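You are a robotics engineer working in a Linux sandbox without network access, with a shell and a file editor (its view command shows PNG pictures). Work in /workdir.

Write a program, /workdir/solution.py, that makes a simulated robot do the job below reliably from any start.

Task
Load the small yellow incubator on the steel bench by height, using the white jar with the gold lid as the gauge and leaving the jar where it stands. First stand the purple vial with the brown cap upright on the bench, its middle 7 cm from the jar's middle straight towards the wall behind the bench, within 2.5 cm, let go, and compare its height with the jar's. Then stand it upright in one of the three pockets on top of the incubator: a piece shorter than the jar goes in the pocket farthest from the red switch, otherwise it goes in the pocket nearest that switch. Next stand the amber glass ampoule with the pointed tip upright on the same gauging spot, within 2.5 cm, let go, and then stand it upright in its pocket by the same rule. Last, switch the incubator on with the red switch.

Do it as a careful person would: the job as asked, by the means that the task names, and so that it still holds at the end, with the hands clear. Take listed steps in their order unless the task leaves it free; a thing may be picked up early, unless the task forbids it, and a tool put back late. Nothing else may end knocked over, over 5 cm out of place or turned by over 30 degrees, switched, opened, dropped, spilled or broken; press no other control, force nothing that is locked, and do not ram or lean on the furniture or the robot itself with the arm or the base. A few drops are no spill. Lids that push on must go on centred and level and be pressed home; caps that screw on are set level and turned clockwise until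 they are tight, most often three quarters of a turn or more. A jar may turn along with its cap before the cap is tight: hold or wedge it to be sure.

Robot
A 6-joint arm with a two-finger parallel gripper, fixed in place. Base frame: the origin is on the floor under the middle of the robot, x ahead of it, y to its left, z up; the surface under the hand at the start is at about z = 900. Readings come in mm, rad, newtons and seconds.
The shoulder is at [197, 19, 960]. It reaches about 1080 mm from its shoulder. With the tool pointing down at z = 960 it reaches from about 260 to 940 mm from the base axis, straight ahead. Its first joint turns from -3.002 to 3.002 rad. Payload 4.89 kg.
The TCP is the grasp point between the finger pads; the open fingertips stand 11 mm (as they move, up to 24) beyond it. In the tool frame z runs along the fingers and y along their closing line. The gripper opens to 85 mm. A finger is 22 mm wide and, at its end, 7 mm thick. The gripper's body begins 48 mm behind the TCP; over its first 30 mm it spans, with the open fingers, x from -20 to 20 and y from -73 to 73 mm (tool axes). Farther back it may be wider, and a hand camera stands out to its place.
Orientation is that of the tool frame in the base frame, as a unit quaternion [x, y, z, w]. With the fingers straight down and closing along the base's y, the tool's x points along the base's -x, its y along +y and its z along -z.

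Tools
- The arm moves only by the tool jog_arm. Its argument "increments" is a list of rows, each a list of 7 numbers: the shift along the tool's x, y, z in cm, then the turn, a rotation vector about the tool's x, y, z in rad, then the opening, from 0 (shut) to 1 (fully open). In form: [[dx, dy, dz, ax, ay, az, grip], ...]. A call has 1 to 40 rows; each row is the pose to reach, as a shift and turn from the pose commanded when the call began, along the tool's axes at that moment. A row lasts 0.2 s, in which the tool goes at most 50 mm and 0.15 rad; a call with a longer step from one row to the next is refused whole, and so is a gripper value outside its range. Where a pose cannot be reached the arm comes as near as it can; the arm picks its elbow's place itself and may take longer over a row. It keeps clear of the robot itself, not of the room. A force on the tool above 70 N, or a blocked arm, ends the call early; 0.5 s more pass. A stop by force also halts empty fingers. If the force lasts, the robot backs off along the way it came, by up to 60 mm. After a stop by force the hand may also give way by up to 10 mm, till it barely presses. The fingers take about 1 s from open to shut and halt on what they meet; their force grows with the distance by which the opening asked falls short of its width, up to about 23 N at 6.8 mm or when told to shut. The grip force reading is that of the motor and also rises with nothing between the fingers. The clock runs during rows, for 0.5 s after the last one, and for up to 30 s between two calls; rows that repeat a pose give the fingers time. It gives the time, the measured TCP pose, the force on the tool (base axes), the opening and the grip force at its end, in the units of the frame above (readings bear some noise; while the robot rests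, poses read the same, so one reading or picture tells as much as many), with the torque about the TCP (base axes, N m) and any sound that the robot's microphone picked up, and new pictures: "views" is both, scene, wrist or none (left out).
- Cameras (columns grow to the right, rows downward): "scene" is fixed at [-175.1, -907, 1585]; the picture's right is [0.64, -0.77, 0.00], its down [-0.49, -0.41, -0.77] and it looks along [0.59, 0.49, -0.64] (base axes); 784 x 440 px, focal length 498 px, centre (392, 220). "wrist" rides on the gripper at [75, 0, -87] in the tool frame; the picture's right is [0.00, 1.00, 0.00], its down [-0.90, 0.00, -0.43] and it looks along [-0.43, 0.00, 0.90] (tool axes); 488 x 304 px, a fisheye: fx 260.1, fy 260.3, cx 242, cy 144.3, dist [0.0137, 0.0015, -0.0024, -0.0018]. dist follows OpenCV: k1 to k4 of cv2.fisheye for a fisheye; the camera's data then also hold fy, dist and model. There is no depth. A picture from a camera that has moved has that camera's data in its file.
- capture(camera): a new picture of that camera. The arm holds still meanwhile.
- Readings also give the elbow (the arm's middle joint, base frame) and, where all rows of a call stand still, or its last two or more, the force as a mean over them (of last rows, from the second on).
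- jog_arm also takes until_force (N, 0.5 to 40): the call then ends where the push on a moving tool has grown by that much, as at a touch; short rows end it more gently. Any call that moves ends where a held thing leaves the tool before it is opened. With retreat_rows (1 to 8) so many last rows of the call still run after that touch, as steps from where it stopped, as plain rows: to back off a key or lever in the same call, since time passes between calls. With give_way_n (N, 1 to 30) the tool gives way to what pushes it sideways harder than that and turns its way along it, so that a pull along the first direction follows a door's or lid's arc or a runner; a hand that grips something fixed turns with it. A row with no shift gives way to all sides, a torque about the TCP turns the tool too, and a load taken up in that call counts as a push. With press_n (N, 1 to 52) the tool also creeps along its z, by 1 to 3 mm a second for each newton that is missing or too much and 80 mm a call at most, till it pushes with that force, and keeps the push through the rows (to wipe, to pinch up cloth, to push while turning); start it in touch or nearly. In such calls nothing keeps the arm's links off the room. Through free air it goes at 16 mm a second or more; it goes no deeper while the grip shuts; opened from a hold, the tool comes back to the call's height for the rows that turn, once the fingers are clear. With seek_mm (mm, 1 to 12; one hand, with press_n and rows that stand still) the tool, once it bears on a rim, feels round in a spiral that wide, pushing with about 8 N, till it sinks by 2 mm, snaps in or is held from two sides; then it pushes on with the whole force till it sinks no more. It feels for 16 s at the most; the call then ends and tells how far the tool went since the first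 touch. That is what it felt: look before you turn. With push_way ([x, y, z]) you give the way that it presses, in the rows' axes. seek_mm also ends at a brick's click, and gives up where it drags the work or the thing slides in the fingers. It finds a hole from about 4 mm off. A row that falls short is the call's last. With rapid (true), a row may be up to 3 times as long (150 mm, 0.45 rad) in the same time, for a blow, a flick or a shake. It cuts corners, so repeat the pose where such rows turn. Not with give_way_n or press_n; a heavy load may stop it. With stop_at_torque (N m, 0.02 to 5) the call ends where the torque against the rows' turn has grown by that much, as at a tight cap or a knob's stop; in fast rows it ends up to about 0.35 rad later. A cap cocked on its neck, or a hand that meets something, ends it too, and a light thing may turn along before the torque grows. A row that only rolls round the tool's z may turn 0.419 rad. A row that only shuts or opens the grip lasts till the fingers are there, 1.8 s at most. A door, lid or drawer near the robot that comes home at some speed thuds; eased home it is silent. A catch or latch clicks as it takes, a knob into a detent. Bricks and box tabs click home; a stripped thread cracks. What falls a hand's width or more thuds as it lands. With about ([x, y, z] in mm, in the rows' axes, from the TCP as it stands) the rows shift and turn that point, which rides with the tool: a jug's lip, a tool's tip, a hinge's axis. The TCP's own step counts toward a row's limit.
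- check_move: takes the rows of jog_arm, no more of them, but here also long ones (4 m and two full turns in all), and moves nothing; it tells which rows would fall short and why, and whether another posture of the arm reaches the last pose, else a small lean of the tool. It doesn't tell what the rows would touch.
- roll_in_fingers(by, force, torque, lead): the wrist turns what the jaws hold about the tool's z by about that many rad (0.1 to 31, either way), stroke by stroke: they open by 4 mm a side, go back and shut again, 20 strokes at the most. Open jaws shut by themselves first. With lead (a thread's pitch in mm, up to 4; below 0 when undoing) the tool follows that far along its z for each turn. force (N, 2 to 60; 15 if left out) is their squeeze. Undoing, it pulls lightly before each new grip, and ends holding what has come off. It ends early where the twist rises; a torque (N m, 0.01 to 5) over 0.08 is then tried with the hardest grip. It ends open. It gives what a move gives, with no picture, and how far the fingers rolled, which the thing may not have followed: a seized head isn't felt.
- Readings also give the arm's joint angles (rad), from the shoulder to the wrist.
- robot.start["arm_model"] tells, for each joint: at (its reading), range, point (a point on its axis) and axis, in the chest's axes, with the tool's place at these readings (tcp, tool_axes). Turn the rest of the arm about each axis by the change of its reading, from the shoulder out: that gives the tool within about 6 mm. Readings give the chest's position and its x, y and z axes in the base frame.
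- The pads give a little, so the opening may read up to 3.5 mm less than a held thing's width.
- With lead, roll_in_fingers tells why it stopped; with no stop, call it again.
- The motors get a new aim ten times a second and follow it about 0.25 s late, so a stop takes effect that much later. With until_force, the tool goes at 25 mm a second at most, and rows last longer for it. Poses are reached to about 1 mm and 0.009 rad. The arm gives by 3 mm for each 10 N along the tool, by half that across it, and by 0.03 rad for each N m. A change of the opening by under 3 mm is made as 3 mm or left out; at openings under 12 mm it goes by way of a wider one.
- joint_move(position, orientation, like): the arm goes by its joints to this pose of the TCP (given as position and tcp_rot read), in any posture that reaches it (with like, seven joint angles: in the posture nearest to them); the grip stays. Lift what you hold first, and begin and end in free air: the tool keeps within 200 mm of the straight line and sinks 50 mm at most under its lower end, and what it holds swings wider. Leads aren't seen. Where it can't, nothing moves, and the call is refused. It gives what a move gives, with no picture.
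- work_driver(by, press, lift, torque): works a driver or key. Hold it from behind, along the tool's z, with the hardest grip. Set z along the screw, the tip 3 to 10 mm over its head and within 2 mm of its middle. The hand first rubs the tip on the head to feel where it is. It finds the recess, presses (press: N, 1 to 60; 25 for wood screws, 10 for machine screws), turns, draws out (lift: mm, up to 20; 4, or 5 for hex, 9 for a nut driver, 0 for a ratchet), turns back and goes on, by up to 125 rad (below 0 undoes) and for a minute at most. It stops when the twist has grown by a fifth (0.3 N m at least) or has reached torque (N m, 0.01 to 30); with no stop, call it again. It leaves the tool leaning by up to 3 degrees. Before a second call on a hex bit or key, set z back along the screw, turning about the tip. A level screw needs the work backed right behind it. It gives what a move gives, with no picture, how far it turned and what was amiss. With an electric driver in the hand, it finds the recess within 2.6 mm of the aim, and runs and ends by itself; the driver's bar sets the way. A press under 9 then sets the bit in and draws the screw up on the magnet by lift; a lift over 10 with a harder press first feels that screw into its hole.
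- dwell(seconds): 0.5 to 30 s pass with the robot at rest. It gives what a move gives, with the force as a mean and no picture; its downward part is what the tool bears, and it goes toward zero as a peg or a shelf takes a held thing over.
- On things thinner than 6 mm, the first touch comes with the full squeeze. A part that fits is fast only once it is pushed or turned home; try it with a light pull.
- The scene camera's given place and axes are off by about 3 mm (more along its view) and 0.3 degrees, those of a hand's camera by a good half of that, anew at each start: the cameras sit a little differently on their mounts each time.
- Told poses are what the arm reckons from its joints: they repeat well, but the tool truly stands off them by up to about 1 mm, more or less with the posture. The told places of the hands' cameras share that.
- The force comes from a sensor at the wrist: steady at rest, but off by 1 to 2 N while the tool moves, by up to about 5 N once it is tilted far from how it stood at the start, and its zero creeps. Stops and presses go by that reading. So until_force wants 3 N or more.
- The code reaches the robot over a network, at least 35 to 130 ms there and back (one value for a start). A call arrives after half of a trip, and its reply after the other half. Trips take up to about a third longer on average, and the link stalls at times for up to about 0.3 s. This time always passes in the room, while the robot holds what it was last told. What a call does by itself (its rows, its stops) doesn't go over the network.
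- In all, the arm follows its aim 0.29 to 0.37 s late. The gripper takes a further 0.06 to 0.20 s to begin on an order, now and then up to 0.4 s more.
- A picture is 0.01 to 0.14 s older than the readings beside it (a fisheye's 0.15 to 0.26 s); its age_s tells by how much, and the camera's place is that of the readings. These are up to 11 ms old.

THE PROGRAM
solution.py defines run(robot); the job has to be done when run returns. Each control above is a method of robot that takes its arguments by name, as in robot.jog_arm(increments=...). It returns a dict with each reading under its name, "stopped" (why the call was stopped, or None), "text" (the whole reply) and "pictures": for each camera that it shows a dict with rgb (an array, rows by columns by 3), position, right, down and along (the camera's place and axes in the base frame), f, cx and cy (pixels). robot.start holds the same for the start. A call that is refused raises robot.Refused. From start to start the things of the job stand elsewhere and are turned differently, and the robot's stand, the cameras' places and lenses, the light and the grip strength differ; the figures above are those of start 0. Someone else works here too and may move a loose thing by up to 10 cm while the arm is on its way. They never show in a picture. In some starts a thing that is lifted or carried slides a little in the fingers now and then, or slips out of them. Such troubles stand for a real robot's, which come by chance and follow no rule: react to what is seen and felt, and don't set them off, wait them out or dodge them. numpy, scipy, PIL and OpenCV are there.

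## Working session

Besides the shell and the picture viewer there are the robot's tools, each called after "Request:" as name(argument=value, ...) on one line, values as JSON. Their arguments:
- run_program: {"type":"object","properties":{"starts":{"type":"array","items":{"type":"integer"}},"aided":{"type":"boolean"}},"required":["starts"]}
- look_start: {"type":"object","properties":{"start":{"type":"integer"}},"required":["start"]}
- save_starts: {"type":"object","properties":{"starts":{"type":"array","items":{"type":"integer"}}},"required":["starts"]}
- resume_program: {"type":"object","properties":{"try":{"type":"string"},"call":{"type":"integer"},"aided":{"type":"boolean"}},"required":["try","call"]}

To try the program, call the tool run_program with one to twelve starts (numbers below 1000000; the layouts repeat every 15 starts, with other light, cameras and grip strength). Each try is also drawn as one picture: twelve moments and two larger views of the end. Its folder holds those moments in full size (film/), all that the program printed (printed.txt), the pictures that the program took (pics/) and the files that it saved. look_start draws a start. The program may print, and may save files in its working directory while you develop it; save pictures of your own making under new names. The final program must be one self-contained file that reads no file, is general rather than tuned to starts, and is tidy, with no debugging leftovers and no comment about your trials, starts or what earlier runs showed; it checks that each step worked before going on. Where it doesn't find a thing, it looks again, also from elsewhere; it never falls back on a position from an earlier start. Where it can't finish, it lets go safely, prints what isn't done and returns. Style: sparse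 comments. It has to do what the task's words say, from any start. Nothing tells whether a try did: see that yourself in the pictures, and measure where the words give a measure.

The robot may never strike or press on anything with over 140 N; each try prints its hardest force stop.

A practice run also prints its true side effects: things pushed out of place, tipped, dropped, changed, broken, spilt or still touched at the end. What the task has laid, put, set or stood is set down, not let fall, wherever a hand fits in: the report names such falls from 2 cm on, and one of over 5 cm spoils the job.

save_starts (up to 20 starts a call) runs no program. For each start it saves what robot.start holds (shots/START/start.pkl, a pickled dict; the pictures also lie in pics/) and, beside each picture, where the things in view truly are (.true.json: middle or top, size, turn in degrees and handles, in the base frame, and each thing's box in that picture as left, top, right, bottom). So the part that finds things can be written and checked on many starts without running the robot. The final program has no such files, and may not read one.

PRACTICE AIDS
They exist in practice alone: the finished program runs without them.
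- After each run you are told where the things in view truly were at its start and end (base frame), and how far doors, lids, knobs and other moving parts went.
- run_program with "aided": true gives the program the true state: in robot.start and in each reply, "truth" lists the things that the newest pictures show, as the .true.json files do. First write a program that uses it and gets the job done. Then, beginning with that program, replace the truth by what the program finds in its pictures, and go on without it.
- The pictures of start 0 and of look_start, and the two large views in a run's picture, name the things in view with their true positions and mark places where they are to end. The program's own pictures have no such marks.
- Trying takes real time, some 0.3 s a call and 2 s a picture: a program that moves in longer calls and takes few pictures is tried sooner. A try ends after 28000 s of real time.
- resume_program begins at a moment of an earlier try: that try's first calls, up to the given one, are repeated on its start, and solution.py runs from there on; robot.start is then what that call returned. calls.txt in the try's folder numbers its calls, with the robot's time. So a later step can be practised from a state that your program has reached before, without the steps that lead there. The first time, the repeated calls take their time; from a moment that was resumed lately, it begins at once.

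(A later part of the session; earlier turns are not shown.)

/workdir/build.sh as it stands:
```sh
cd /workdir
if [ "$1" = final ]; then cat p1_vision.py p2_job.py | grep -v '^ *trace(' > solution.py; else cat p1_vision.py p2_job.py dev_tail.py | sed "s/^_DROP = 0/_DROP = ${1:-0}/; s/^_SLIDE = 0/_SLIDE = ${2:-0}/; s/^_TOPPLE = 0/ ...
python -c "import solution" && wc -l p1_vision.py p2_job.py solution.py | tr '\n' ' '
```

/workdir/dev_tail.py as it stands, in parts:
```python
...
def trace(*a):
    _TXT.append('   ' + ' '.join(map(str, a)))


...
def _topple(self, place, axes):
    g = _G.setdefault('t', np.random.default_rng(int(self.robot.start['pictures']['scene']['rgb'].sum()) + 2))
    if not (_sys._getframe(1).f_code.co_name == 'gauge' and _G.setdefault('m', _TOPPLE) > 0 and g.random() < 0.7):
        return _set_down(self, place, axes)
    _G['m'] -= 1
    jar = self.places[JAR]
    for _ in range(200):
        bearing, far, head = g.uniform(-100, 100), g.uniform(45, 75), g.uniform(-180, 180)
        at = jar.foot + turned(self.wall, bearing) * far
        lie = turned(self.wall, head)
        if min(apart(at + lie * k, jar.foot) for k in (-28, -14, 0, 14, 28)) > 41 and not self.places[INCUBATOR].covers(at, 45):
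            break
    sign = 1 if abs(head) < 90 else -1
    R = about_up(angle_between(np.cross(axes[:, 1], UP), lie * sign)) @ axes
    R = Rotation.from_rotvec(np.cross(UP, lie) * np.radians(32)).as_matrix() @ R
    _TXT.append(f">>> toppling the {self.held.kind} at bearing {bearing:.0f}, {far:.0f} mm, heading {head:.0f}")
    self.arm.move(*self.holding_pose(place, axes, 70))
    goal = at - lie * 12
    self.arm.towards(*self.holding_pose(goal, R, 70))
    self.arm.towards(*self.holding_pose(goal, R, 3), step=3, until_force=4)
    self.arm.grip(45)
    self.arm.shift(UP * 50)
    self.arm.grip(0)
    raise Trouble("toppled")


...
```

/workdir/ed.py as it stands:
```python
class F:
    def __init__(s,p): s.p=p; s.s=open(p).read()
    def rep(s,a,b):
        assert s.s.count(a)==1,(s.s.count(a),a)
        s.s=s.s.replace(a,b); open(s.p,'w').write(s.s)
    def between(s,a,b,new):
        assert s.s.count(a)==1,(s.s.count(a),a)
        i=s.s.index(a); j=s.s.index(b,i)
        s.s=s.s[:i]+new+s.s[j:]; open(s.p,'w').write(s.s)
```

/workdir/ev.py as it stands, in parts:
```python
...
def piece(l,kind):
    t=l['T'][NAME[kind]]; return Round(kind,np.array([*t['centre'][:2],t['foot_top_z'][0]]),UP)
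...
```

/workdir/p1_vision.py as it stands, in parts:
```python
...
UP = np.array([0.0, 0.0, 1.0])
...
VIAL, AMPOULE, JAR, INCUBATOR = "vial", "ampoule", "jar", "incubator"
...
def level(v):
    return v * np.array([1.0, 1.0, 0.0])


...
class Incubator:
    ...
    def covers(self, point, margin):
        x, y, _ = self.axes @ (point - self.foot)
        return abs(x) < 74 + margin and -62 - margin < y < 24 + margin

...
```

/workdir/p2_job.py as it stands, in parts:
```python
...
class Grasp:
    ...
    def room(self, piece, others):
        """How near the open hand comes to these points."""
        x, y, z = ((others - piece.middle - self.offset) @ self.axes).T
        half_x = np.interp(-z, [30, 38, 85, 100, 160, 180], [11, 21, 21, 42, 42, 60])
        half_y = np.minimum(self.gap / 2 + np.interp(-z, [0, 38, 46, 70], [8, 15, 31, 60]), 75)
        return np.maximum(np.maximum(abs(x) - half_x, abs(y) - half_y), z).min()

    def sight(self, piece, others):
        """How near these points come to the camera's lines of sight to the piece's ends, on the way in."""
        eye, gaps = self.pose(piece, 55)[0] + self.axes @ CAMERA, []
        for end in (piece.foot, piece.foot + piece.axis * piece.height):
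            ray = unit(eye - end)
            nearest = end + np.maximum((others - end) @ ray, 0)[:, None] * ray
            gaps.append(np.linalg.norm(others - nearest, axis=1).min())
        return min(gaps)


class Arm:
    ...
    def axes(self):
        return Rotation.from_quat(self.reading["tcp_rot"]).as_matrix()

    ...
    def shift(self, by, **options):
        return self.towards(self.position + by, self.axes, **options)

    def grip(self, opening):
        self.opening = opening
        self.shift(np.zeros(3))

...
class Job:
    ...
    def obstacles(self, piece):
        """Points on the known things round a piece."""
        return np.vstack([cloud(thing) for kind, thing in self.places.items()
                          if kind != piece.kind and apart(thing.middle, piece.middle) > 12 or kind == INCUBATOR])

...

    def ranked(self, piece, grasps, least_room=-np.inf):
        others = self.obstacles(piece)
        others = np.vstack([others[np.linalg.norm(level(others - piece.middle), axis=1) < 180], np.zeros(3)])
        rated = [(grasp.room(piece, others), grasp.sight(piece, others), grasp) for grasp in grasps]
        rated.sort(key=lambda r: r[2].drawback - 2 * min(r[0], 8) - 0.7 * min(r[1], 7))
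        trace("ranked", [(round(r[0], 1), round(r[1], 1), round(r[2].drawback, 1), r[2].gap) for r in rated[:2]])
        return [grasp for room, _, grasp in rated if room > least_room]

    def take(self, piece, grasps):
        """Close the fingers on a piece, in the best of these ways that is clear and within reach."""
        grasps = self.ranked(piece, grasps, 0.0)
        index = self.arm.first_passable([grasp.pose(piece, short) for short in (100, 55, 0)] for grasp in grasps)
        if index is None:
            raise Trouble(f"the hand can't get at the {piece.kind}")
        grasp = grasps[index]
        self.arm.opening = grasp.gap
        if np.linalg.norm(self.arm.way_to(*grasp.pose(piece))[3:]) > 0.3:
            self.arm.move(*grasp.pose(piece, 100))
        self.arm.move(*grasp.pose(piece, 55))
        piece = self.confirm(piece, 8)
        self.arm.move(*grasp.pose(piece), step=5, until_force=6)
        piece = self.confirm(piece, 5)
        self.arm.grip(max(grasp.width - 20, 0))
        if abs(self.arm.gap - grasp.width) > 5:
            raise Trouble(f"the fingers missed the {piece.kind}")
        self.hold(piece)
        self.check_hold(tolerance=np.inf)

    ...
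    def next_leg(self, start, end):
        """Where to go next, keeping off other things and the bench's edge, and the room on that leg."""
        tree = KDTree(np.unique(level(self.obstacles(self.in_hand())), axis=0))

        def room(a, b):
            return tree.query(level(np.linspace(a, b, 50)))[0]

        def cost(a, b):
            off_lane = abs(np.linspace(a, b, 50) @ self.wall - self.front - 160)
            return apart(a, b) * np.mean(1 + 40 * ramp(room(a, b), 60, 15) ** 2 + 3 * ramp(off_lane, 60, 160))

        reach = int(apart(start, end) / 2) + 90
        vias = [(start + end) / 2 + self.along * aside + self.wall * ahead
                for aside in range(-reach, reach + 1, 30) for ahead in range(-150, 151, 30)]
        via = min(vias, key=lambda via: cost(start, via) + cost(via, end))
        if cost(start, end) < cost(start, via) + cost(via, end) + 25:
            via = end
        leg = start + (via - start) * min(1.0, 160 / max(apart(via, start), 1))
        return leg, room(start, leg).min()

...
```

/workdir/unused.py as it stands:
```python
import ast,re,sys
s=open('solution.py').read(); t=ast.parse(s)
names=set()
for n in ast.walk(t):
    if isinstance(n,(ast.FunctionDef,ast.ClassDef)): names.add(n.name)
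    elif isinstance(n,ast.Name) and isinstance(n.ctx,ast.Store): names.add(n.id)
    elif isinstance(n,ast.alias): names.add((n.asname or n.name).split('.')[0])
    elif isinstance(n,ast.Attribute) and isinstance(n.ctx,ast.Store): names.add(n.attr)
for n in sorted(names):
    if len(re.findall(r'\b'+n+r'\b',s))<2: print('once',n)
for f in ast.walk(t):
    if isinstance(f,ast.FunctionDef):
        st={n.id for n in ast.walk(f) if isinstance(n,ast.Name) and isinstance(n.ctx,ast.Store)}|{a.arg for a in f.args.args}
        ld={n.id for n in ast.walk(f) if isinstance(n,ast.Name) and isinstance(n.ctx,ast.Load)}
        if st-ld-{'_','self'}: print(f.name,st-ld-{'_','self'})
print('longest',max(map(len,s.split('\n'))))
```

```bash
cd /workdir && python - <<'EOF'
from ed import F
g=F('p2_job.py')
g.rep('''    def sight(self, piece, others):''','''    def reach(self, piece, direction):
        """How far the hand's body and camera get in a direction."""
        corners = np.array([*product((-42, 42), (-75, 75), (-70, -160)), (105, -30, -110), (105, 30, -110)])
        return ((piece.middle + self.offset + corners @ self.axes.T) @ direction).max()

    def sight(self, piece, others):''')
g.between('''    def ranked(self, piece''','''    def take(self''','''    def ranked(self, piece, grasps, least_room=-np.inf):
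        """The grasps with most room, the clearest view and least reach into the bench's back row come first."""
        others, incubator = self.obstacles(piece), self.places[INCUBATOR]
        others = np.vstack([others[np.linalg.norm(level(others - piece.middle), axis=1) < 180], np.zeros(3)])
        back_row = np.inf if incubator.covers(piece.middle, 25) else incubator.foot @ self.wall - 85

        def cost(grasp):
            return (grasp.drawback - 2 * min(grasp.room(piece, others), 8) - 0.7 * min(grasp.sight(piece, others), 7)
                    + 0.5 * max(grasp.reach(piece, self.wall) - back_row, 0))

        trace("ranked", [(round(r.room(piece, others), 1), round(r.sight(piece, others), 1), round(r.drawback, 1), r.gap, round(r.reach(piece, self.wall) - back_row) if back_row < 1e9 else 0) for r in sorted(grasps, key=cost)[:2]])
        return [grasp for grasp in sorted(grasps, key=cost) if grasp.room(piece, others) > least_room]

''')
g.rep('''"""Where to go next, keeping off other things and the bench's edge, and the room on that leg."""''',
      '''"""Where to go next, keeping off other things and the bench's edge and back, and the room on that leg."""''')
g.rep('''        via = min(vias, key=lambda via: cost(start, via) + cost(via, end))
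''','''        deepest = max(start @ self.wall, end @ self.wall, self.front + 190) + 1
        via = min((via for via in vias if via @ self.wall < deepest), key=lambda via: cost(start, via) + cost(via, end))
''')
d=F('dev_tail.py')
d.rep('''    self.arm.grip(45)
    self.arm.shift(UP * 50)
''','''    self.arm.grip(24)
    self.arm.shift(UP * 50)
''')
d.rep("g.uniform(-100, 100), g.uniform(45, 75)","g.uniform(-100, 100), g.uniform(48, 105)")
EOF
sh build.sh 0 0 3; awk 'length>120' p2_job.py | grep -v trace
```

```text
   477 p1_vision.py    738 p2_job.py   1360 solution.py   2575 total 
```

Request:
run_program(starts=[54,55,56,57,59,73], aided=true)

```text
start 54: the program ran to its end; ended at 683 s after 417 calls; force stops 0; side effects: none; picture: runs/027_start54/film.png
truly, at the start (base frame, mm): spore test vial middle [311.0, -399.0, 924.0], turned -28.0 degrees; sterilizing bench top top [523.0, -226.0, 900.0], turned -135.0 degrees; test incubator left pocket top [441.0, -690.0, 945.0], turned -135.0 degrees; lifting ampoule middle [397.0, -313.0, 928.0], turned -103.0 degrees; test incubator right pocket top [393.0, -738.0, 945.0], turned -135.0 degrees; test incubator power switch middle [335.0, -703.0, 942.0], turned to -7.0 degrees (shut -7.0, open 7.0); steam sterilizer dip tube middle [552.0, -495.0, 1034.0], slid to -0.0 (shut 0.0, open 110.0); steam sterilizer program dial middle [584.0, -301.0, 1050.0], turned to 0.0 degrees (shut 0.0, open 60.0); lid of the jar of firming cream middle [106.0, -672.0, 948.0], turned 135.0 degrees; sterilizer feed cup middle [552.0, -495.0, 945.0], turned 135.0 degrees; steam sterilizer door bolt middle [652.0, -235.0, 1135.0], slid to 0.0 (shut 0.0, open 30.0); steam sterilizer start button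 middle [592.0, -309.0, 960.0], slid to -0.0 (shut 0.0, open 3.0); jar of firming cream middle [106.0, -672.0, 925.0], turned 135.0 degrees
truly, at the end (base frame, mm): spore test vial middle [441.0, -691.0, 969.0], turned -45.0 degrees; sterilizing bench top top [523.0, -226.0, 900.0], turned -135.0 degrees; test incubator left pocket top [441.0, -690.0, 945.0], turned -135.0 degrees; lifting ampoule middle [394.0, -738.0, 973.0], turned 150.0 degrees; test incubator right pocket top [394.0, -739.0, 945.0], turned -135.0 degrees; test incubator power switch middle [336.0, -704.0, 942.0], turned to 7.0 degrees (shut -7.0, open 7.0); lid of the jar of firming cream middle [102.0, -674.0, 948.0], turned 134.0 degrees; jar of firming cream middle [102.0, -674.0, 925.0], turned 134.0 degrees; test incubator middle [402.0, -699.0, 933.0], turned -135.0 degrees; steam sterilizer dip tube middle [552.0, -495.0, 1034.0], slid to -0.0 (shut 0.0, open 110.0); sterilizer feed cup middle [552.0, -495.0, 945.0], turned 135.0 degrees; sterilizing bench fourth stack top drawer middle [232.0, -636.0, 744.0], slid to 0.0 (shut 0.0, open 359.0); water still start button middle [133.0, -908.0, 935.0], slid to -0.0 (shut 0.0, open 3.0); water still lid middle [231.0, -956.0, 1140.0], turned to -0.0 degrees (shut 0.0, open 100.0); water still middle [230.0, -951.0, 1005.0], turned -135.0 degrees; steam sterilizer start button middle [592.0, -309.0, 960.0], slid to -0.0 (shut 0.0, open 3.0)
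truly, parts that move: test incubator power switch turns from -7 (shut) to 7 (open) degrees: -7 at the start, -7 to 7 on the way, 7 at the end; steam sterilizer dip tube slides from 0 (shut) to 110 (open) mm: -0 at the start, -0 to -0 on the way, -0 at the end; steam sterilizer program dial turns from 0 (shut) to 60 (open) degrees: 0 at the start, 0 to 0 on the way, 0 at the end; steam sterilizer door bolt slides from 0 (shut) to 30 (open) mm: 0 at the start, 0 to 0 on the way, 0 at the end; steam sterilizer start button slides from 0 (shut) to 3 (open) mm: -0 at the start, -0 to -0 on the way, -0 at the end; sterilizing bench fourth stack top drawer slides from 0 (shut) to 359 (open) mm: 0 at the start, 0 to 0 on the way, 0 at the end; water still lid turns from 0 (shut) to 100 (open) degrees: -0 at the start, -0 to -0 on the way, -0 at the end; water still start button slides from 0 (shut) to 3 (open) mm: -0 at the start, -0 to -0 on the way, -0 at the end
>>> toppling the vial at bearing 63, 84 mm, heading -180
>>> Setback: toppled
>>> Setback: stopped in row 6: the held thing left the tool
>>> Setback: stopped in row 6: the held thing left the tool
>>> toppling the vial at bearing 7, 100 mm, heading 139
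>>> Setback: toppled
>>> The vial measures 47.5 mm, the jar 55.6 mm.
>>> toppling the ampoule at bearing 48, 58 mm, heading -81
>>> Setback: toppled
>>> The ampoule measures 55.8 mm, the jar 55.9 mm.
>>> Both pieces are loaded and it is on.

start 55: the program ran to its end; ended at 606 s after 384 calls; force stops 0; side effects: none; picture: runs/027_start55/film.png
truly, at the start (base frame, mm): spore test vial middle [267.0, -369.0, 924.0], turned 164.0 degrees; test incubator left pocket top [406.0, -655.0, 945.0], turned -135.0 degrees; lifting ampoule middle [317.0, -387.0, 928.0], turned -52.0 degrees; test incubator right pocket top [358.0, -703.0, 945.0], turned -135.0 degrees; test incubator power switch middle [300.0, -668.0, 942.0], turned to -7.0 degrees (shut -7.0, open 7.0); glass beaker middle [-163.0, -884.0, 965.0], turned 135.0 degrees; lid of the jar of firming cream middle [71.0, -636.0, 948.0], turned 135.0 degrees; jar of firming cream middle [71.0, -636.0, 925.0], turned 135.0 degrees; water still start button middle [98.0, -873.0, 935.0], slid to -0.0 (shut 0.0, open 3.0); sterilizing bench fifth stack top drawer middle [-154.0, -951.0, 744.0], slid to 0.0 (shut 0.0, open 359.0); water still lid middle [196.0, -920.0, 1140.0], turned to -0.0 degrees (shut 0.0, open 100.0)
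truly, at the end (base frame, mm): spore test vial middle [406.0, -654.0, 969.0], turned 140.0 degrees; sterilizing bench top top [488.0, -191.0, 900.0], turned -135.0 degrees; test incubator left pocket top [406.0, -655.0, 945.0], turned -135.0 degrees; lifting ampoule middle [358.0, -703.0, 973.0], turned 166.0 degrees; test incubator right pocket top [359.0, -703.0, 945.0], turned -135.0 degrees; test incubator power switch middle [301.0, -669.0, 942.0], turned to 7.0 degrees (shut -7.0, open 7.0); lid of the jar of firming cream middle [71.0, -636.0, 948.0], turned 135.0 degrees; jar of firming cream middle [71.0, -636.0, 925.0], turned 135.0 degrees; test incubator middle [366.0, -663.0, 933.0], turned -135.0 degrees; steam sterilizer dip tube middle [516.0, -460.0, 1034.0], slid to -0.0 (shut 0.0, open 110.0); sterilizer feed cup middle [516.0, -460.0, 945.0], turned 135.0 degrees; water still start button middle [98.0, -873.0, 935.0], slid to -0.0 (shut 0.0, open 3.0); water still lid middle [196.0, -920.0, 1140.0], turned to -0.0 degrees (shut 0.0, open 100.0); water still middle [194.0, -916.0, 1005.0], turned -135.0 degrees; steam sterilizer start button middle [556.0, -273.0, 960.0], slid to -0.0 (shut 0.0, open 3.0); test incubator cord middle [494.0, -817.0, 920.0]
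truly, parts that move: test incubator power switch turns from -7 (shut) to 7 (open) degrees: -7 at the start, -7 to 7 on the way, 7 at the end; water still start button slides from 0 (shut) to 3 (open) mm: -0 at the start, -0 to -0 on the way, -0 at the end; sterilizing bench fifth stack top drawer slides from 0 (shut) to 359 (open) mm: 0 at the start, 0 to 0 on the way, 0 at the end; water still lid turns from 0 (shut) to 100 (open) degrees: -0 at the start, -0 to -0 on the way, -0 at the end; steam sterilizer dip tube slides from 0 (shut) to 110 (open) mm: -0 at the start, -0 to -0 on the way, -0 at the end; sterilizing bench fourth stack top drawer slides from 0 (shut) to 359 (open) mm: 0 at the start, 0 to 0 on the way, 0 at the end; steam sterilizer program dial turns from 0 (shut) to 60 (open) degrees: 0 at the start, 0 to 0 on the way, 0 at the end; steam sterilizer start button slides from 0 (shut) to 3 (open) mm: -0 at the start, -0 to -0 on the way, -0 at the end
>>> The vial measures 47.8 mm, the jar 55.4 mm.
>>> toppling the ampoule at bearing 53, 81 mm, heading -131
>>> Setback: toppled
>>> toppling the ampoule at bearing -17, 92 mm, heading -13
>>> Setback: toppled
>>> toppling the ampoule at bearing 77, 94 mm, heading 179
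>>> Setback: toppled
>>> The ampoule measures 55.3 mm, the jar 55.7 mm.
>>> Both pieces are loaded and it is on.

start 56: the program ran to its end; ended at 365 s after 251 calls; force stops 0; side effects: none; picture: runs/027_start56/film.png
truly, at the start (base frame, mm): spore test vial middle [362.0, -286.0, 924.0], turned -144.0 degrees; test incubator left pocket top [406.0, -655.0, 945.0], turned -135.0 degrees; lifting ampoule middle [270.0, -266.0, 928.0], turned -95.0 degrees; test incubator right pocket top [358.0, -703.0, 945.0], turned -135.0 degrees; test incubator power switch middle [300.0, -668.0, 942.0], turned to -7.0 degrees (shut -7.0, open 7.0); lid of the jar of firming cream middle [71.0, -636.0, 948.0], turned 135.0 degrees; jar of firming cream middle [71.0, -636.0, 925.0], turned 135.0 degrees
truly, at the end (base frame, mm): spore test vial middle [405.0, -654.0, 969.0], turned 127.0 degrees; sterilizing bench top top [488.0, -191.0, 900.0], turned -135.0 degrees; test incubator left pocket top [406.0, -655.0, 945.0], turned -135.0 degrees; lifting ampoule middle [357.0, -704.0, 973.0], turned -125.0 degrees; test incubator right pocket top [358.0, -703.0, 945.0], turned -135.0 degrees; test incubator power switch middle [300.0, -668.0, 942.0], turned to 7.0 degrees (shut -7.0, open 7.0); lid of the jar of firming cream middle [71.0, -636.0, 948.0], turned 135.0 degrees; jar of firming cream middle [71.0, -636.0, 925.0], turned 135.0 degrees; test incubator middle [366.0, -663.0, 933.0], turned -135.0 degrees; steam sterilizer dip tube middle [516.0, -460.0, 1034.0], slid to -0.0 (shut 0.0, open 110.0); sterilizer feed cup middle [516.0, -460.0, 945.0], turned 135.0 degrees; water still start button middle [98.0, -873.0, 935.0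], slid to -0.0 (shut 0.0, open 3.0); water still lid middle [196.0, -920.0, 1140.0], turned to -0.0 degrees (shut 0.0, open 100.0); water still middle [194.0, -916.0, 1005.0], turned -135.0 degrees; steam sterilizer start button middle [556.0, -273.0, 960.0], slid to -0.0 (shut 0.0, open 3.0); test incubator cord middle [493.0, -817.0, 920.0]
truly, parts that move: test incubator power switch turns from -7 (shut) to 7 (open) degrees: -7 at the start, -7 to 7 on the way, 7 at the end; steam sterilizer dip tube slides from 0 (shut) to 110 (open) mm: -0 at the start, -0 to -0 on the way, -0 at the end; sterilizing bench fourth stack top drawer slides from 0 (shut) to 359 (open) mm: 0 at the start, 0 to 0 on the way, 0 at the end; steam sterilizer program dial turns from 0 (shut) to 60 (open) degrees: 0 at the start, 0 to 0 on the way, 0 at the end; water still lid turns from 0 (shut) to 100 (open) degrees: -0 at the start, -0 to -0 on the way, -0 at the end; water still start button slides from 0 (shut) to 3 (open) mm: -0 at the start, -0 to -0 on the way, -0 at the end; steam sterilizer start button slides from 0 (shut) to 3 (open) mm: -0 at the start, -0 to -0 on the way, -0 at the end; steam sterilizer door turns from 0 (shut) to 105 (open) degrees: 0 at the start, 0 to 0 on the way, 0 at the end
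>>> toppling the vial at bearing 46, 59 mm, heading -71
>>> Setback: toppled
>>> The vial measures 48.0 mm, the jar 55.6 mm.
>>> The ampoule measures 56.3 mm, the jar 55.7 mm.
>>> Both pieces are loaded and it is on.

start 57: the program ran to its end; ended at 575 s after 379 calls; force stops 0; side effects: none; picture: runs/027_start57/film.png
truly, at the start (base frame, mm): spore test vial middle [273.0, -407.0, 924.0], turned 172.0 degrees; sterilizing bench top top [453.0, -226.0, 900.0], turned -135.0 degrees; test incubator left pocket top [371.0, -690.0, 945.0], turned -135.0 degrees; lifting ampoule middle [98.0, -504.0, 928.0], turned -145.0 degrees; test incubator right pocket top [322.0, -738.0, 945.0], turned -135.0 degrees; test incubator power switch middle [265.0, -703.0, 942.0], turned to -7.0 degrees (shut -7.0, open 7.0); steam sterilizer program dial middle [513.0, -301.0, 1050.0], turned to 0.0 degrees (shut 0.0, open 60.0); steam sterilizer dip tube middle [481.0, -495.0, 1034.0], slid to -0.0 (shut 0.0, open 110.0); steam sterilizer door bolt middle [581.0, -235.0, 1135.0], slid to 0.0 (shut 0.0, open 30.0); steam sterilizer start button middle [521.0, -309.0, 960.0], slid to -0.0 (shut 0.0, open 3.0); sterilizer feed cup middle [481.0, -495.0, 945.0], turned 135.0 degrees; steam sterilizer middle [719.0, -371.0, 1045.0], turned -135.0 degrees; steam sterilizer door middle [679.0, -167.0, 1051.0], turned to 0.0 degrees (shut 0.0, open 105.0); test incubator middle [331.0, -698.0, 933.0], turned -135.0 degrees; sterilizing bench third stack top drawer middle [512.0, -285.0, 744.0], slid to 0.0 (shut 0.0, open 359.0)
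truly, at the end (base frame, mm): spore test vial middle [371.0, -690.0, 969.0], turned 68.0 degrees; sterilizing bench top top [453.0, -226.0, 900.0], turned -135.0 degrees; test incubator left pocket top [371.0, -690.0, 945.0], turned -135.0 degrees; lifting ampoule middle [323.0, -740.0, 973.0], turned 171.0 degrees; test incubator right pocket top [323.0, -738.0, 945.0], turned -135.0 degrees; test incubator power switch middle [265.0, -703.0, 942.0], turned to 7.0 degrees (shut -7.0, open 7.0); lid of the jar of firming cream middle [35.0, -672.0, 948.0], turned 135.0 degrees; jar of firming cream middle [35.0, -672.0, 925.0], turned 135.0 degrees; test incubator middle [331.0, -698.0, 933.0], turned -135.0 degrees; steam sterilizer dip tube middle [481.0, -495.0, 1034.0], slid to -0.0 (shut 0.0, open 110.0); sterilizer feed cup middle [481.0, -495.0, 945.0], turned 135.0 degrees; sterilizing bench fourth stack top drawer middle [161.0, -636.0, 744.0], slid to 0.0 (shut 0.0, open 359.0); water still start button middle [63.0, -908.0, 935.0], slid to -0.0 (shut 0.0, open 3.0); water still lid middle [160.0, -956.0, 1140.0], turned to -0.0 degrees (shut 0.0, open 100.0); water still middle [159.0, -951.0, 1005.0], turned -135.0 degrees; steam sterilizer start button middle [521.0, -309.0, 960.0], slid to -0.0 (shut 0.0, open 3.0)
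truly, parts that move: test incubator power switch turns from -7 (shut) to 7 (open) degrees: -7 at the start, -7 to 7 on the way, 7 at the end; steam sterilizer program dial turns from 0 (shut) to 60 (open) degrees: 0 at the start, 0 to 0 on the way, 0 at the end; steam sterilizer dip tube slides from 0 (shut) to 110 (open) mm: -0 at the start, -0 to -0 on the way, -0 at the end; steam sterilizer door bolt slides from 0 (shut) to 30 (open) mm: 0 at the start, 0 to 0 on the way, 0 at the end; steam sterilizer start button slides from 0 (shut) to 3 (open) mm: -0 at the start, -0 to -0 on the way, -0 at the end; steam sterilizer door turns from 0 (shut) to 105 (open) degrees: 0 at the start, 0 to 0 on the way, 0 at the end; sterilizing bench third stack top drawer slides from 0 (shut) to 359 (open) mm: 0 at the start, 0 to 0 on the way, 0 at the end; sterilizing bench fourth stack top drawer slides from 0 (shut) to 359 (open) mm: 0 at the start, 0 to 0 on the way, 0 at the end
>>> toppling the vial at bearing 20, 103 mm, heading 165
>>> Setback: toppled
>>> toppling the vial at bearing -4, 95 mm, heading 44
>>> Setback: toppled
>>> toppling the vial at bearing 32, 89 mm, heading 6
>>> Setback: toppled
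>>> The vial measures 47.7 mm, the jar 55.7 mm.
>>> The ampoule measures 55.6 mm, the jar 55.3 mm.
>>> Both pieces are loaded and it is on.

start 59: the program ran to its end; ended at 625 s after 408 calls; force stops 0; side effects: none; picture: runs/027_start59/film.png
truly, at the start (base frame, mm): spore test vial middle [463.0, -279.0, 924.0], turned -136.0 degrees; sterilizing bench top top [559.0, -191.0, 900.0], turned -135.0 degrees; test incubator left pocket top [477.0, -655.0, 945.0], turned -135.0 degrees; lifting ampoule middle [552.0, -189.0, 928.0], turned 121.0 degrees; test incubator right pocket top [429.0, -703.0, 945.0], turned -135.0 degrees; test incubator power switch middle [371.0, -668.0, 942.0], turned to -7.0 degrees (shut -7.0, open 7.0); steam sterilizer door bolt middle [687.0, -199.0, 1135.0], slid to 0.0 (shut 0.0, open 30.0); steam sterilizer program dial middle [619.0, -265.0, 1050.0], turned to 0.0 degrees (shut 0.0, open 60.0); steam sterilizer start button middle [627.0, -273.0, 960.0], slid to -0.0 (shut 0.0, open 3.0); steam sterilizer dip tube middle [587.0, -460.0, 1034.0], slid to -0.0 (shut 0.0, open 110.0); steam sterilizer door middle [785.0, -132.0, 1051.0], turned to 0.0 degrees (shut 0.0, open 105.0); sterilizer feed cup middle [587.0, -460.0, 945.0], turned 135.0 degrees; steam sterilizer middle [825.0, -335.0, 1045.0], turned -135.0 degrees
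truly, at the end (base frame, mm): spore test vial middle [476.0, -655.0, 969.0], turned 70.0 degrees; sterilizing bench top top [559.0, -191.0, 900.0], turned -135.0 degrees; test incubator left pocket top [477.0, -655.0, 945.0], turned -135.0 degrees; lifting ampoule middle [428.0, -703.0, 973.0], turned 91.0 degrees; test incubator right pocket top [429.0, -703.0, 945.0], turned -135.0 degrees; test incubator power switch middle [371.0, -668.0, 942.0], turned to 7.0 degrees (shut -7.0, open 7.0); lid of the jar of firming cream middle [141.0, -636.0, 948.0], turned 135.0 degrees; jar of firming cream middle [141.0, -636.0, 925.0], turned 135.0 degrees; test incubator middle [437.0, -663.0, 933.0], turned -135.0 degrees; steam sterilizer dip tube middle [587.0, -460.0, 1034.0], slid to -0.0 (shut 0.0, open 110.0); sterilizer feed cup middle [587.0, -460.0, 945.0], turned 135.0 degrees; sterilizing bench fourth stack top drawer middle [267.0, -601.0, 744.0], slid to 0.0 (shut 0.0, open 359.0); water still start button middle [169.0, -873.0, 935.0], slid to -0.0 (shut 0.0, open 3.0); steam sterilizer program dial middle [619.0, -265.0, 1050.0], turned to 0.0 degrees (shut 0.0, open 60.0); water still lid middle [266.0, -920.0, 1140.0], turned to -0.0 degrees (shut 0.0, open 100.0); water still middle [265.0, -916.0, 1005.0], turned -135.0 degrees
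truly, parts that move: test incubator power switch turns from -7 (shut) to 7 (open) degrees: -7 at the start, -7 to 7 on the way, 7 at the end; steam sterilizer door bolt slides from 0 (shut) to 30 (open) mm: 0 at the start, 0 to 0 on the way, 0 at the end; steam sterilizer program dial turns from 0 (shut) to 60 (open) degrees: 0 at the start, 0 to 0 on the way, 0 at the end; steam sterilizer start button slides from 0 (shut) to 3 (open) mm: -0 at the start, -0 to -0 on the way, -0 at the end; steam sterilizer dip tube slides from 0 (shut) to 110 (open) mm: -0 at the start, -0 to -0 on the way, -0 at the end; steam sterilizer door turns from 0 (shut) to 105 (open) degrees: 0 at the start, 0 to 0 on the way, 0 at the end; sterilizing bench fourth stack top drawer slides from 0 (shut) to 359 (open) mm: 0 at the start, 0 to 0 on the way, 0 at the end; water still lid turns from 0 (shut) to 100 (open) degrees: -0 at the start, -0 to -0 on the way, -0 at the end
>>> Setback: stopped in row 7: the held thing left the tool
>>> Setback: stopped in row 7: the held thing left the tool
>>> toppling the vial at bearing 84, 98 mm, heading 157
>>> Setback: toppled
>>> Setback: stopped in row 10: the held thing left the tool
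>>> The vial measures 47.9 mm, the jar 55.3 mm.
>>> The ampoule measures 55.7 mm, the jar 55.4 mm.
>>> Both pieces are loaded and it is on.

start 73: the program ran to its end; ended at 706 s after 445 calls; force stops 0; side effects: none; picture: runs/027_start73/film.png
truly, at the start (base frame, mm): spore test vial middle [347.0, -384.0, 924.0], turned -34.0 degrees; sterilizing bench top top [523.0, -226.0, 900.0], turned -135.0 degrees; test incubator left pocket top [441.0, -690.0, 945.0], turned -135.0 degrees; lifting ampoule middle [294.0, -591.0, 928.0], turned -151.0 degrees; test incubator right pocket top [393.0, -738.0, 945.0], turned -135.0 degrees; test incubator power switch middle [335.0, -703.0, 942.0], turned to -7.0 degrees (shut -7.0, open 7.0); steam sterilizer door bolt middle [652.0, -235.0, 1135.0], slid to 0.0 (shut 0.0, open 30.0); steam sterilizer program dial middle [584.0, -301.0, 1050.0], turned to 0.0 degrees (shut 0.0, open 60.0); steam sterilizer door middle [750.0, -167.0, 1051.0], turned to 0.0 degrees (shut 0.0, open 105.0); steam sterilizer start button middle [592.0, -309.0, 960.0], slid to -0.0 (shut 0.0, open 3.0); steam sterilizer dip tube middle [552.0, -495.0, 1034.0], slid to -0.0 (shut 0.0, open 110.0); steam sterilizer middle [789.0, -371.0, 1045.0], turned -135.0 degrees; sterilizer feed cup middle [552.0, -495.0, 945.0], turned 135.0 degrees
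truly, at the end (base frame, mm): spore test vial middle [440.0, -691.0, 969.0], turned 132.0 degrees; sterilizing bench top top [523.0, -226.0, 900.0], turned -135.0 degrees; test incubator left pocket top [441.0, -690.0, 945.0], turned -135.0 degrees; lifting ampoule middle [393.0, -740.0, 973.0], turned -178.0 degrees; test incubator right pocket top [393.0, -738.0, 945.0], turned -135.0 degrees; test incubator power switch middle [336.0, -703.0, 942.0], turned to 7.0 degrees (shut -7.0, open 7.0); lid of the jar of firming cream middle [106.0, -672.0, 948.0], turned 135.0 degrees; jar of firming cream middle [106.0, -672.0, 925.0], turned 135.0 degrees; test incubator middle [401.0, -698.0, 933.0], turned -135.0 degrees; steam sterilizer dip tube middle [552.0, -495.0, 1034.0], slid to -0.0 (shut 0.0, open 110.0); sterilizer feed cup middle [552.0, -495.0, 945.0], turned 135.0 degrees; sterilizing bench fourth stack top drawer middle [232.0, -636.0, 744.0], slid to 0.0 (shut 0.0, open 359.0); water still start button middle [133.0, -908.0, 935.0], slid to -0.0 (shut 0.0, open 3.0); water still lid middle [231.0, -956.0, 1140.0], turned to -0.0 degrees (shut 0.0, open 100.0); water still middle [230.0, -951.0, 1005.0], turned -135.0 degrees; steam sterilizer start button middle [592.0, -309.0, 960.0], slid to -0.0 (shut 0.0, open 3.0)
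truly, parts that move: test incubator power switch turns from -7 (shut) to 7 (open) degrees: -7 at the start, -7 to 7 on the way, 7 at the end; steam sterilizer door bolt slides from 0 (shut) to 30 (open) mm: 0 at the start, 0 to 0 on the way, 0 at the end; steam sterilizer program dial turns from 0 (shut) to 60 (open) degrees: 0 at the start, 0 to 0 on the way, 0 at the end; steam sterilizer door turns from 0 (shut) to 105 (open) degrees: 0 at the start, 0 to 0 on the way, 0 at the end; steam sterilizer start button slides from 0 (shut) to 3 (open) mm: -0 at the start, -0 to -0 on the way, -0 at the end; steam sterilizer dip tube slides from 0 (shut) to 110 (open) mm: -0 at the start, -0 to -0 on the way, -0 at the end; sterilizing bench fourth stack top drawer slides from 0 (shut) to 359 (open) mm: 0 at the start, 0 to 0 on the way, 0 at the end; water still lid turns from 0 (shut) to 100 (open) degrees: -0 at the start, -0 to -0 on the way, -0 at the end
>>> toppling the vial at bearing -31, 103 mm, heading 45
>>> Setback: toppled
>>> toppling the vial at bearing -48, 75 mm, heading -48
>>> Setback: toppled
>>> toppling the vial at bearing -37, 77 mm, heading -138
>>> Setback: toppled
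>>> The vial measures 48.1 mm, the jar 55.5 mm.
>>> Setback: stopped in row 4: the held thing left the tool
>>> The ampoule measures 55.9 mm, the jar 55.6 mm.
>>> Both pieces are loaded and it is on.
```

```bash
cd /workdir && for r in runs/026_* runs/027_*; do grep -H -B4 "^c.*left the tool" $r/trace.txt | grep -E "hold \[|left the tool" | sed 's/runs.//; s/.trace.txt//; s/stopped in.*//; s/_slid_take.//; s/_topple.//' | cut -c1-150; done
```

```text
026_start49-   hold [-0.  -0.2 -0.1] 0.86
026_start49:c231 t362 load/insert/carry [217.1, -756.8, 972.8] F[-0.7, 0.3, -0.3] gap 0.0 26.5 
026_start51-   hold [ 0.2 -0.2  0.6] 0.65
026_start51:c104 t164 gauge/carry [284.1, -568.2, 971.9] F[-0.8, -0.3, -1.2] gap 0.0 15.1 
026_start52-   hold [-0.1  0.1 -0. ] 0.86
026_start52:c59 t82 gauge/pick/stand_up/put_aside/carry [151.1, -718.5, 1003.7] F[0.1, 0.6, 0.5] gap 28.1 0.1 
027_start54-   hold [ 0.4 -0.   0.2] 0.81
027_start54:c61 t95 gauge/pick/stand_up/put_aside/carry [248.3, -563.0, 1006.2] F[-0.5, 1.3, -0.2] gap 0.0 21.4 
027_start54-   hold [-0. -0. -0.] 0.85
027_start54:c79 t120 gauge/pick/stand_up/put_aside/carry [296.3, -541.9, 948.5] F[-1.3, 0.5, -0.4] gap 0.0 20.9 
027_start56:c47 t61 gauge/[122.8, -664.4, 1019.5] F[-0.2, 0.2, 0.2] gap 0.0 17.7 
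027_start59-   hold [-0.1 -0.2 -0.2] 0.73
027_start59:c34 t44 gauge/carry [234.4, -613.6, 969.3] F[0.2, 0.3, 0.2] gap 0.0 26.6 
027_start59-   hold [-0.   0.1 -0.1] 0.68
027_start59:c90 t130 gauge/carry [254.3, -576.3, 971.9] F[0.0, 0.1, 0.6] gap 0.0 27.5 
027_start59-   hold [-0.1 -0.2 -0.3] 0.74
027_start59:c216 t330 gauge/carry [243.2, -601.2, 971.3] F[0.4, -0.1, 0.0] gap 0.0 25.6 
027_start73-   hold [ 0.  -0.3  0.1] 0.85
027_start73:c293 t475 load/insert/carry [185.0, -727.4, 971.9] F[-0.1, 0.4, -0.3] gap 0.0 15.2 
```

```bash
cd /workdir && sh build.sh final && echo && python unused.py; grep -n -i -E "trace|truth|open\(|pickle|start [0-9]|debug|earlier run" solution.py; awk 'length>120' solution.py | wc -l; cp solution.py final_v2.py; grep -n "#" solution.py | cut -c1-140; ls runs | sed 's/.*start//' | sort -n | uniq | tr '\n' ' '
```

```text
   477 p1_vision.py    738 p2_job.py   1201 solution.py   2416 total 
once run
bench_edge {'row'}
moved {'grow'}
parts {'eye'}
parts {'eye'}
longest 120
0
20:# Round things, as bands from the foot up: (bottom, its radius, top, its radius, colour).
29:# The incubator, from the bench under its middle pocket: x towards the switch's end, y to the back.
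35:# How well a shape has to match a picture to be believed.
44:# Where the fingertips go, from a piece's foot: on the bench, for a pocket, lying, and lying to be stood up.
47:# Viewpoints in the incubator's axes: x, y, and the hand's turn and lean.
90:# ---------------------------------------------------------------- shapes
231:# ---------------------------------------------------------------- seeing
448:        # From afar a standing piece looks much like one that lies.
500:# ---------------------------------------------------------------- moving
627:# ---------------------------------------------------------------- the job
637:    # ---- finding the incubator, the jar and the wall
731:    # ---- finding a piece
811:    # ---- taking a piece
885:    # ---- carrying and setting down
1041:    # ---- the steps of the job
1154:    # ---- setbacks
0 1 2 3 4 5 6 7 8 9 10 11 12 13 14 20 21 22 23 24 25 26 27 28 29 30 31 32 33 34 35 36 37 38 39 40 41 42 43 44 45 46 47 48 49 50 51 52 53 54 55 56 57 58 59 73 100 101 102 103 104 105 106 107 108 109 110 111 228 232 233 235 255 262 266 267 272 
```

Request:
run_program(starts=[300,301,302,303,304,305,306,307,308,309,310,311])

```text
start 300: the program ran to its end; ended at 238 s after 165 calls; force stops 0; side effects: none; picture: runs/028_start300/film.png
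truly, at the start (base frame, mm): spore test vial middle [333.0, -428.0, 924.0], turned -89.0 degrees; sterilizing bench top top [523.0, -226.0, 900.0], turned -135.0 degrees; test incubator left pocket top [441.0, -690.0, 945.0], turned -135.0 degrees; lifting ampoule middle [513.0, -322.0, 928.0], turned -132.0 degrees; test incubator right pocket top [393.0, -738.0, 945.0], turned -135.0 degrees; test incubator power switch middle [335.0, -703.0, 942.0], turned to -7.0 degrees (shut -7.0, open 7.0); steam sterilizer dip tube middle [552.0, -495.0, 1034.0], slid to -0.0 (shut 0.0, open 110.0); steam sterilizer program dial middle [584.0, -301.0, 1050.0], turned to 0.0 degrees (shut 0.0, open 60.0); sterilizer feed cup middle [552.0, -495.0, 945.0], turned 135.0 degrees; steam sterilizer start button middle [592.0, -309.0, 960.0], slid to -0.0 (shut 0.0, open 3.0); test incubator middle [401.0, -698.0, 933.0], turned -135.0 degrees; steam sterilizer door bolt middle [652.0, -235.0, 1135.0], slid to 0.0 (shut 0.0, open 30.0); lid of the jar of firming cream middle [106.0, -672.0, 948.0], turned 135.0 degrees; jar of firming cream middle [106.0, -672.0, 925.0], turned 135.0 degrees
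truly, at the end (base frame, mm): spore test vial middle [442.0, -690.0, 969.0], turned -98.0 degrees; sterilizing bench top top [523.0, -226.0, 900.0], turned -135.0 degrees; test incubator left pocket top [441.0, -690.0, 945.0], turned -135.0 degrees; lifting ampoule middle [394.0, -739.0, 973.0], turned -158.0 degrees; test incubator right pocket top [393.0, -738.0, 945.0], turned -135.0 degrees; test incubator power switch middle [335.0, -703.0, 942.0], turned to 7.0 degrees (shut -7.0, open 7.0); lid of the jar of firming cream middle [106.0, -672.0, 948.0], turned 135.0 degrees; jar of firming cream middle [106.0, -672.0, 925.0], turned 135.0 degrees; test incubator middle [401.0, -698.0, 933.0], turned -135.0 degrees; steam sterilizer dip tube middle [552.0, -495.0, 1034.0], slid to -0.0 (shut 0.0, open 110.0); sterilizer feed cup middle [552.0, -495.0, 945.0], turned 135.0 degrees; sterilizing bench fourth stack top drawer middle [232.0, -636.0, 744.0], slid to 0.0 (shut 0.0, open 359.0); water still start button middle [133.0, -908.0, 935.0], slid to -0.0 (shut 0.0, open 3.0); water still lid middle [231.0, -956.0, 1140.0], turned to -0.0 degrees (shut 0.0, open 100.0); water still middle [230.0, -951.0, 1005.0], turned -135.0 degrees; steam sterilizer start button middle [592.0, -309.0, 960.0], slid to -0.0 (shut 0.0, open 3.0)
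truly, parts that move: test incubator power switch turns from -7 (shut) to 7 (open) degrees: -7 at the start, -7 to 7 on the way, 7 at the end; steam sterilizer dip tube slides from 0 (shut) to 110 (open) mm: -0 at the start, -0 to -0 on the way, -0 at the end; steam sterilizer program dial turns from 0 (shut) to 60 (open) degrees: 0 at the start, 0 to 0 on the way, 0 at the end; steam sterilizer start button slides from 0 (shut) to 3 (open) mm: -0 at the start, -0 to -0 on the way, -0 at the end; steam sterilizer door bolt slides from 0 (shut) to 30 (open) mm: 0 at the start, 0 to 0 on the way, 0 at the end; sterilizing bench fourth stack top drawer slides from 0 (shut) to 359 (open) mm: 0 at the start, 0 to 0 on the way, 0 at the end; water still lid turns from 0 (shut) to 100 (open) degrees: -0 at the start, -0 to -0 on the way, -0 at the end; water still start button slides from 0 (shut) to 3 (open) mm: -0 at the start, -0 to -0 on the way, -0 at the end
The vial measures 48.1 mm, the jar 55.1 mm.
The ampoule measures 55.6 mm, the jar 54.8 mm.
Both pieces are loaded and it is on.

start 301: the program ran to its end; ended at 237 s after 160 calls; force stops 0; side effects: none; picture: runs/028_start301/film.png
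truly, at the start (base frame, mm): spore test vial middle [244.0, -442.0, 924.0], turned 74.0 degrees; sterilizing bench top top [488.0, -191.0, 900.0], turned -135.0 degrees; test incubator left pocket top [406.0, -655.0, 945.0], turned -135.0 degrees; lifting ampoule middle [177.0, -541.0, 928.0], turned 47.0 degrees; test incubator right pocket top [358.0, -703.0, 945.0], turned -135.0 degrees; test incubator power switch middle [300.0, -668.0, 942.0], turned to -7.0 degrees (shut -7.0, open 7.0); lid of the jar of firming cream middle [71.0, -636.0, 948.0], turned 135.0 degrees; jar of firming cream middle [71.0, -636.0, 925.0], turned 135.0 degrees; test incubator middle [366.0, -663.0, 933.0], turned -135.0 degrees; steam sterilizer dip tube middle [516.0, -460.0, 1034.0], slid to -0.0 (shut 0.0, open 110.0)
truly, at the end (base frame, mm): spore test vial middle [406.0, -654.0, 969.0], turned 49.0 degrees; sterilizing bench top top [488.0, -191.0, 900.0], turned -135.0 degrees; test incubator left pocket top [406.0, -655.0, 945.0], turned -135.0 degrees; lifting ampoule middle [359.0, -704.0, 973.0], turned 20.0 degrees; test incubator right pocket top [358.0, -703.0, 945.0], turned -135.0 degrees; test incubator power switch middle [300.0, -668.0, 942.0], turned to 7.0 degrees (shut -7.0, open 7.0); lid of the jar of firming cream middle [71.0, -636.0, 948.0], turned 135.0 degrees; jar of firming cream middle [71.0, -636.0, 925.0], turned 135.0 degrees; test incubator middle [366.0, -663.0, 933.0], turned -135.0 degrees; steam sterilizer dip tube middle [516.0, -460.0, 1034.0], slid to -0.0 (shut 0.0, open 110.0); sterilizer feed cup middle [516.0, -460.0, 945.0], turned 135.0 degrees; water still start button middle [98.0, -873.0, 935.0], slid to -0.0 (shut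 0.0, open 3.0); steam sterilizer program dial middle [548.0, -265.0, 1050.0], turned to 0.0 degrees (shut 0.0, open 60.0); water still lid middle [196.0, -920.0, 1140.0], turned to -0.0 degrees (shut 0.0, open 100.0); water still middle [194.0, -916.0, 1005.0], turned -135.0 degrees; steam sterilizer start button middle [556.0, -273.0, 960.0], slid to -0.0 (shut 0.0, open 3.0)
truly, parts that move: test incubator power switch turns from -7 (shut) to 7 (open) degrees: -7 at the start, -7 to 7 on the way, 7 at the end; steam sterilizer dip tube slides from 0 (shut) to 110 (open) mm: -0 at the start, -0 to -0 on the way, -0 at the end; sterilizing bench fourth stack top drawer slides from 0 (shut) to 359 (open) mm: 0 at the start, 0 to 0 on the way, 0 at the end; steam sterilizer program dial turns from 0 (shut) to 60 (open) degrees: 0 at the start, 0 to 0 on the way, 0 at the end; steam sterilizer start button slides from 0 (shut) to 3 (open) mm: -0 at the start, -0 to -0 on the way, -0 at the end; water still lid turns from 0 (shut) to 100 (open) degrees: -0 at the start, -0 to -0 on the way, -0 at the end; water still start button slides from 0 (shut) to 3 (open) mm: -0 at the start, -0 to -0 on the way, -0 at the end; sterilizing bench third stack top drawer slides from 0 (shut) to 359 (open) mm: 0 at the start, 0 to 0 on the way, 0 at the end
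The vial measures 48.1 mm, the jar 55.3 mm.
The ampoule measures 56.0 mm, the jar 55.5 mm.
Both pieces are loaded and it is on.

start 302: the program ran to its end; ended at 234 s after 165 calls; force stops 0; side effects: none; picture: runs/028_start302/film.png
truly, at the start (base frame, mm): spore test vial middle [387.0, -367.0, 924.0], turned 116.0 degrees; sterilizing bench top top [523.0, -226.0, 900.0], turned -135.0 degrees; test incubator left pocket top [441.0, -690.0, 945.0], turned -135.0 degrees; lifting ampoule middle [325.0, -501.0, 928.0], turned 108.0 degrees; test incubator right pocket top [393.0, -738.0, 945.0], turned -135.0 degrees; test incubator power switch middle [335.0, -703.0, 942.0], turned to -7.0 degrees (shut -7.0, open 7.0); steam sterilizer door bolt middle [652.0, -235.0, 1135.0], slid to 0.0 (shut 0.0, open 30.0); steam sterilizer program dial middle [584.0, -301.0, 1050.0], turned to 0.0 degrees (shut 0.0, open 60.0); steam sterilizer start button middle [592.0, -309.0, 960.0], slid to -0.0 (shut 0.0, open 3.0); steam sterilizer door middle [750.0, -167.0, 1051.0], turned to 0.0 degrees (shut 0.0, open 105.0); steam sterilizer dip tube middle [552.0, -495.0, 1034.0], slid to -0.0 (shut 0.0, open 110.0); steam sterilizer middle [789.0, -371.0, 1045.0], turned -135.0 degrees; sterilizer feed cup middle [552.0, -495.0, 945.0], turned 135.0 degrees; sterilizing bench third stack top drawer middle [582.0, -285.0, 744.0], slid to 0.0 (shut 0.0, open 359.0)
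truly, at the end (base frame, mm): spore test vial middle [442.0, -691.0, 969.0], turned 111.0 degrees; sterilizing bench top top [523.0, -226.0, 900.0], turned -135.0 degrees; test incubator left pocket top [441.0, -690.0, 945.0], turned -135.0 degrees; lifting ampoule middle [395.0, -740.0, 973.0], turned 83.0 degrees; test incubator right pocket top [394.0, -739.0, 945.0], turned -135.0 degrees; test incubator power switch middle [336.0, -704.0, 942.0], turned to 7.0 degrees (shut -7.0, open 7.0); lid of the jar of firming cream middle [106.0, -672.0, 948.0], turned 135.0 degrees; jar of firming cream middle [106.0, -672.0, 925.0], turned 135.0 degrees; test incubator middle [402.0, -699.0, 933.0], turned -135.0 degrees; steam sterilizer dip tube middle [552.0, -495.0, 1034.0], slid to -0.0 (shut 0.0, open 110.0); sterilizer feed cup middle [552.0, -495.0, 945.0], turned 135.0 degrees; sterilizing bench fourth stack top drawer middle [232.0, -636.0, 744.0], slid to 0.0 (shut 0.0, open 359.0); water still start button middle [133.0, -908.0, 935.0], slid to -0.0 (shut 0.0, open 3.0); water still lid middle [231.0, -956.0, 1140.0], turned to -0.0 degrees (shut 0.0, open 100.0); water still middle [230.0, -951.0, 1005.0], turned -135.0 degrees; steam sterilizer start button middle [592.0, -309.0, 960.0], slid to -0.0 (shut 0.0, open 3.0)
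truly, parts that move: test incubator power switch turns from -7 (shut) to 7 (open) degrees: -7 at the start, -7 to 7 on the way, 7 at the end; steam sterilizer door bolt slides from 0 (shut) to 30 (open) mm: 0 at the start, 0 to 0 on the way, 0 at the end; steam sterilizer program dial turns from 0 (shut) to 60 (open) degrees: 0 at the start, 0 to 0 on the way, 0 at the end; steam sterilizer start button slides from 0 (shut) to 3 (open) mm: -0 at the start, -0 to -0 on the way, -0 at the end; steam sterilizer door turns from 0 (shut) to 105 (open) degrees: 0 at the start, 0 to 0 on the way, 0 at the end; steam sterilizer dip tube slides from 0 (shut) to 110 (open) mm: -0 at the start, -0 to -0 on the way, -0 at the end; sterilizing bench third stack top drawer slides from 0 (shut) to 359 (open) mm: 0 at the start, 0 to 0 on the way, 0 at the end; sterilizing bench fourth stack top drawer slides from 0 (shut) to 359 (open) mm: 0 at the start, 0 to 0 on the way, 0 at the end
The vial measures 47.6 mm, the jar 54.8 mm.
The ampoule measures 55.5 mm, the jar 55.0 mm.
Both pieces are loaded and it is on.

start 303: the program ran to its end; ended at 245 s after 168 calls; force stops 0; side effects: none; picture: runs/028_start303/film.png
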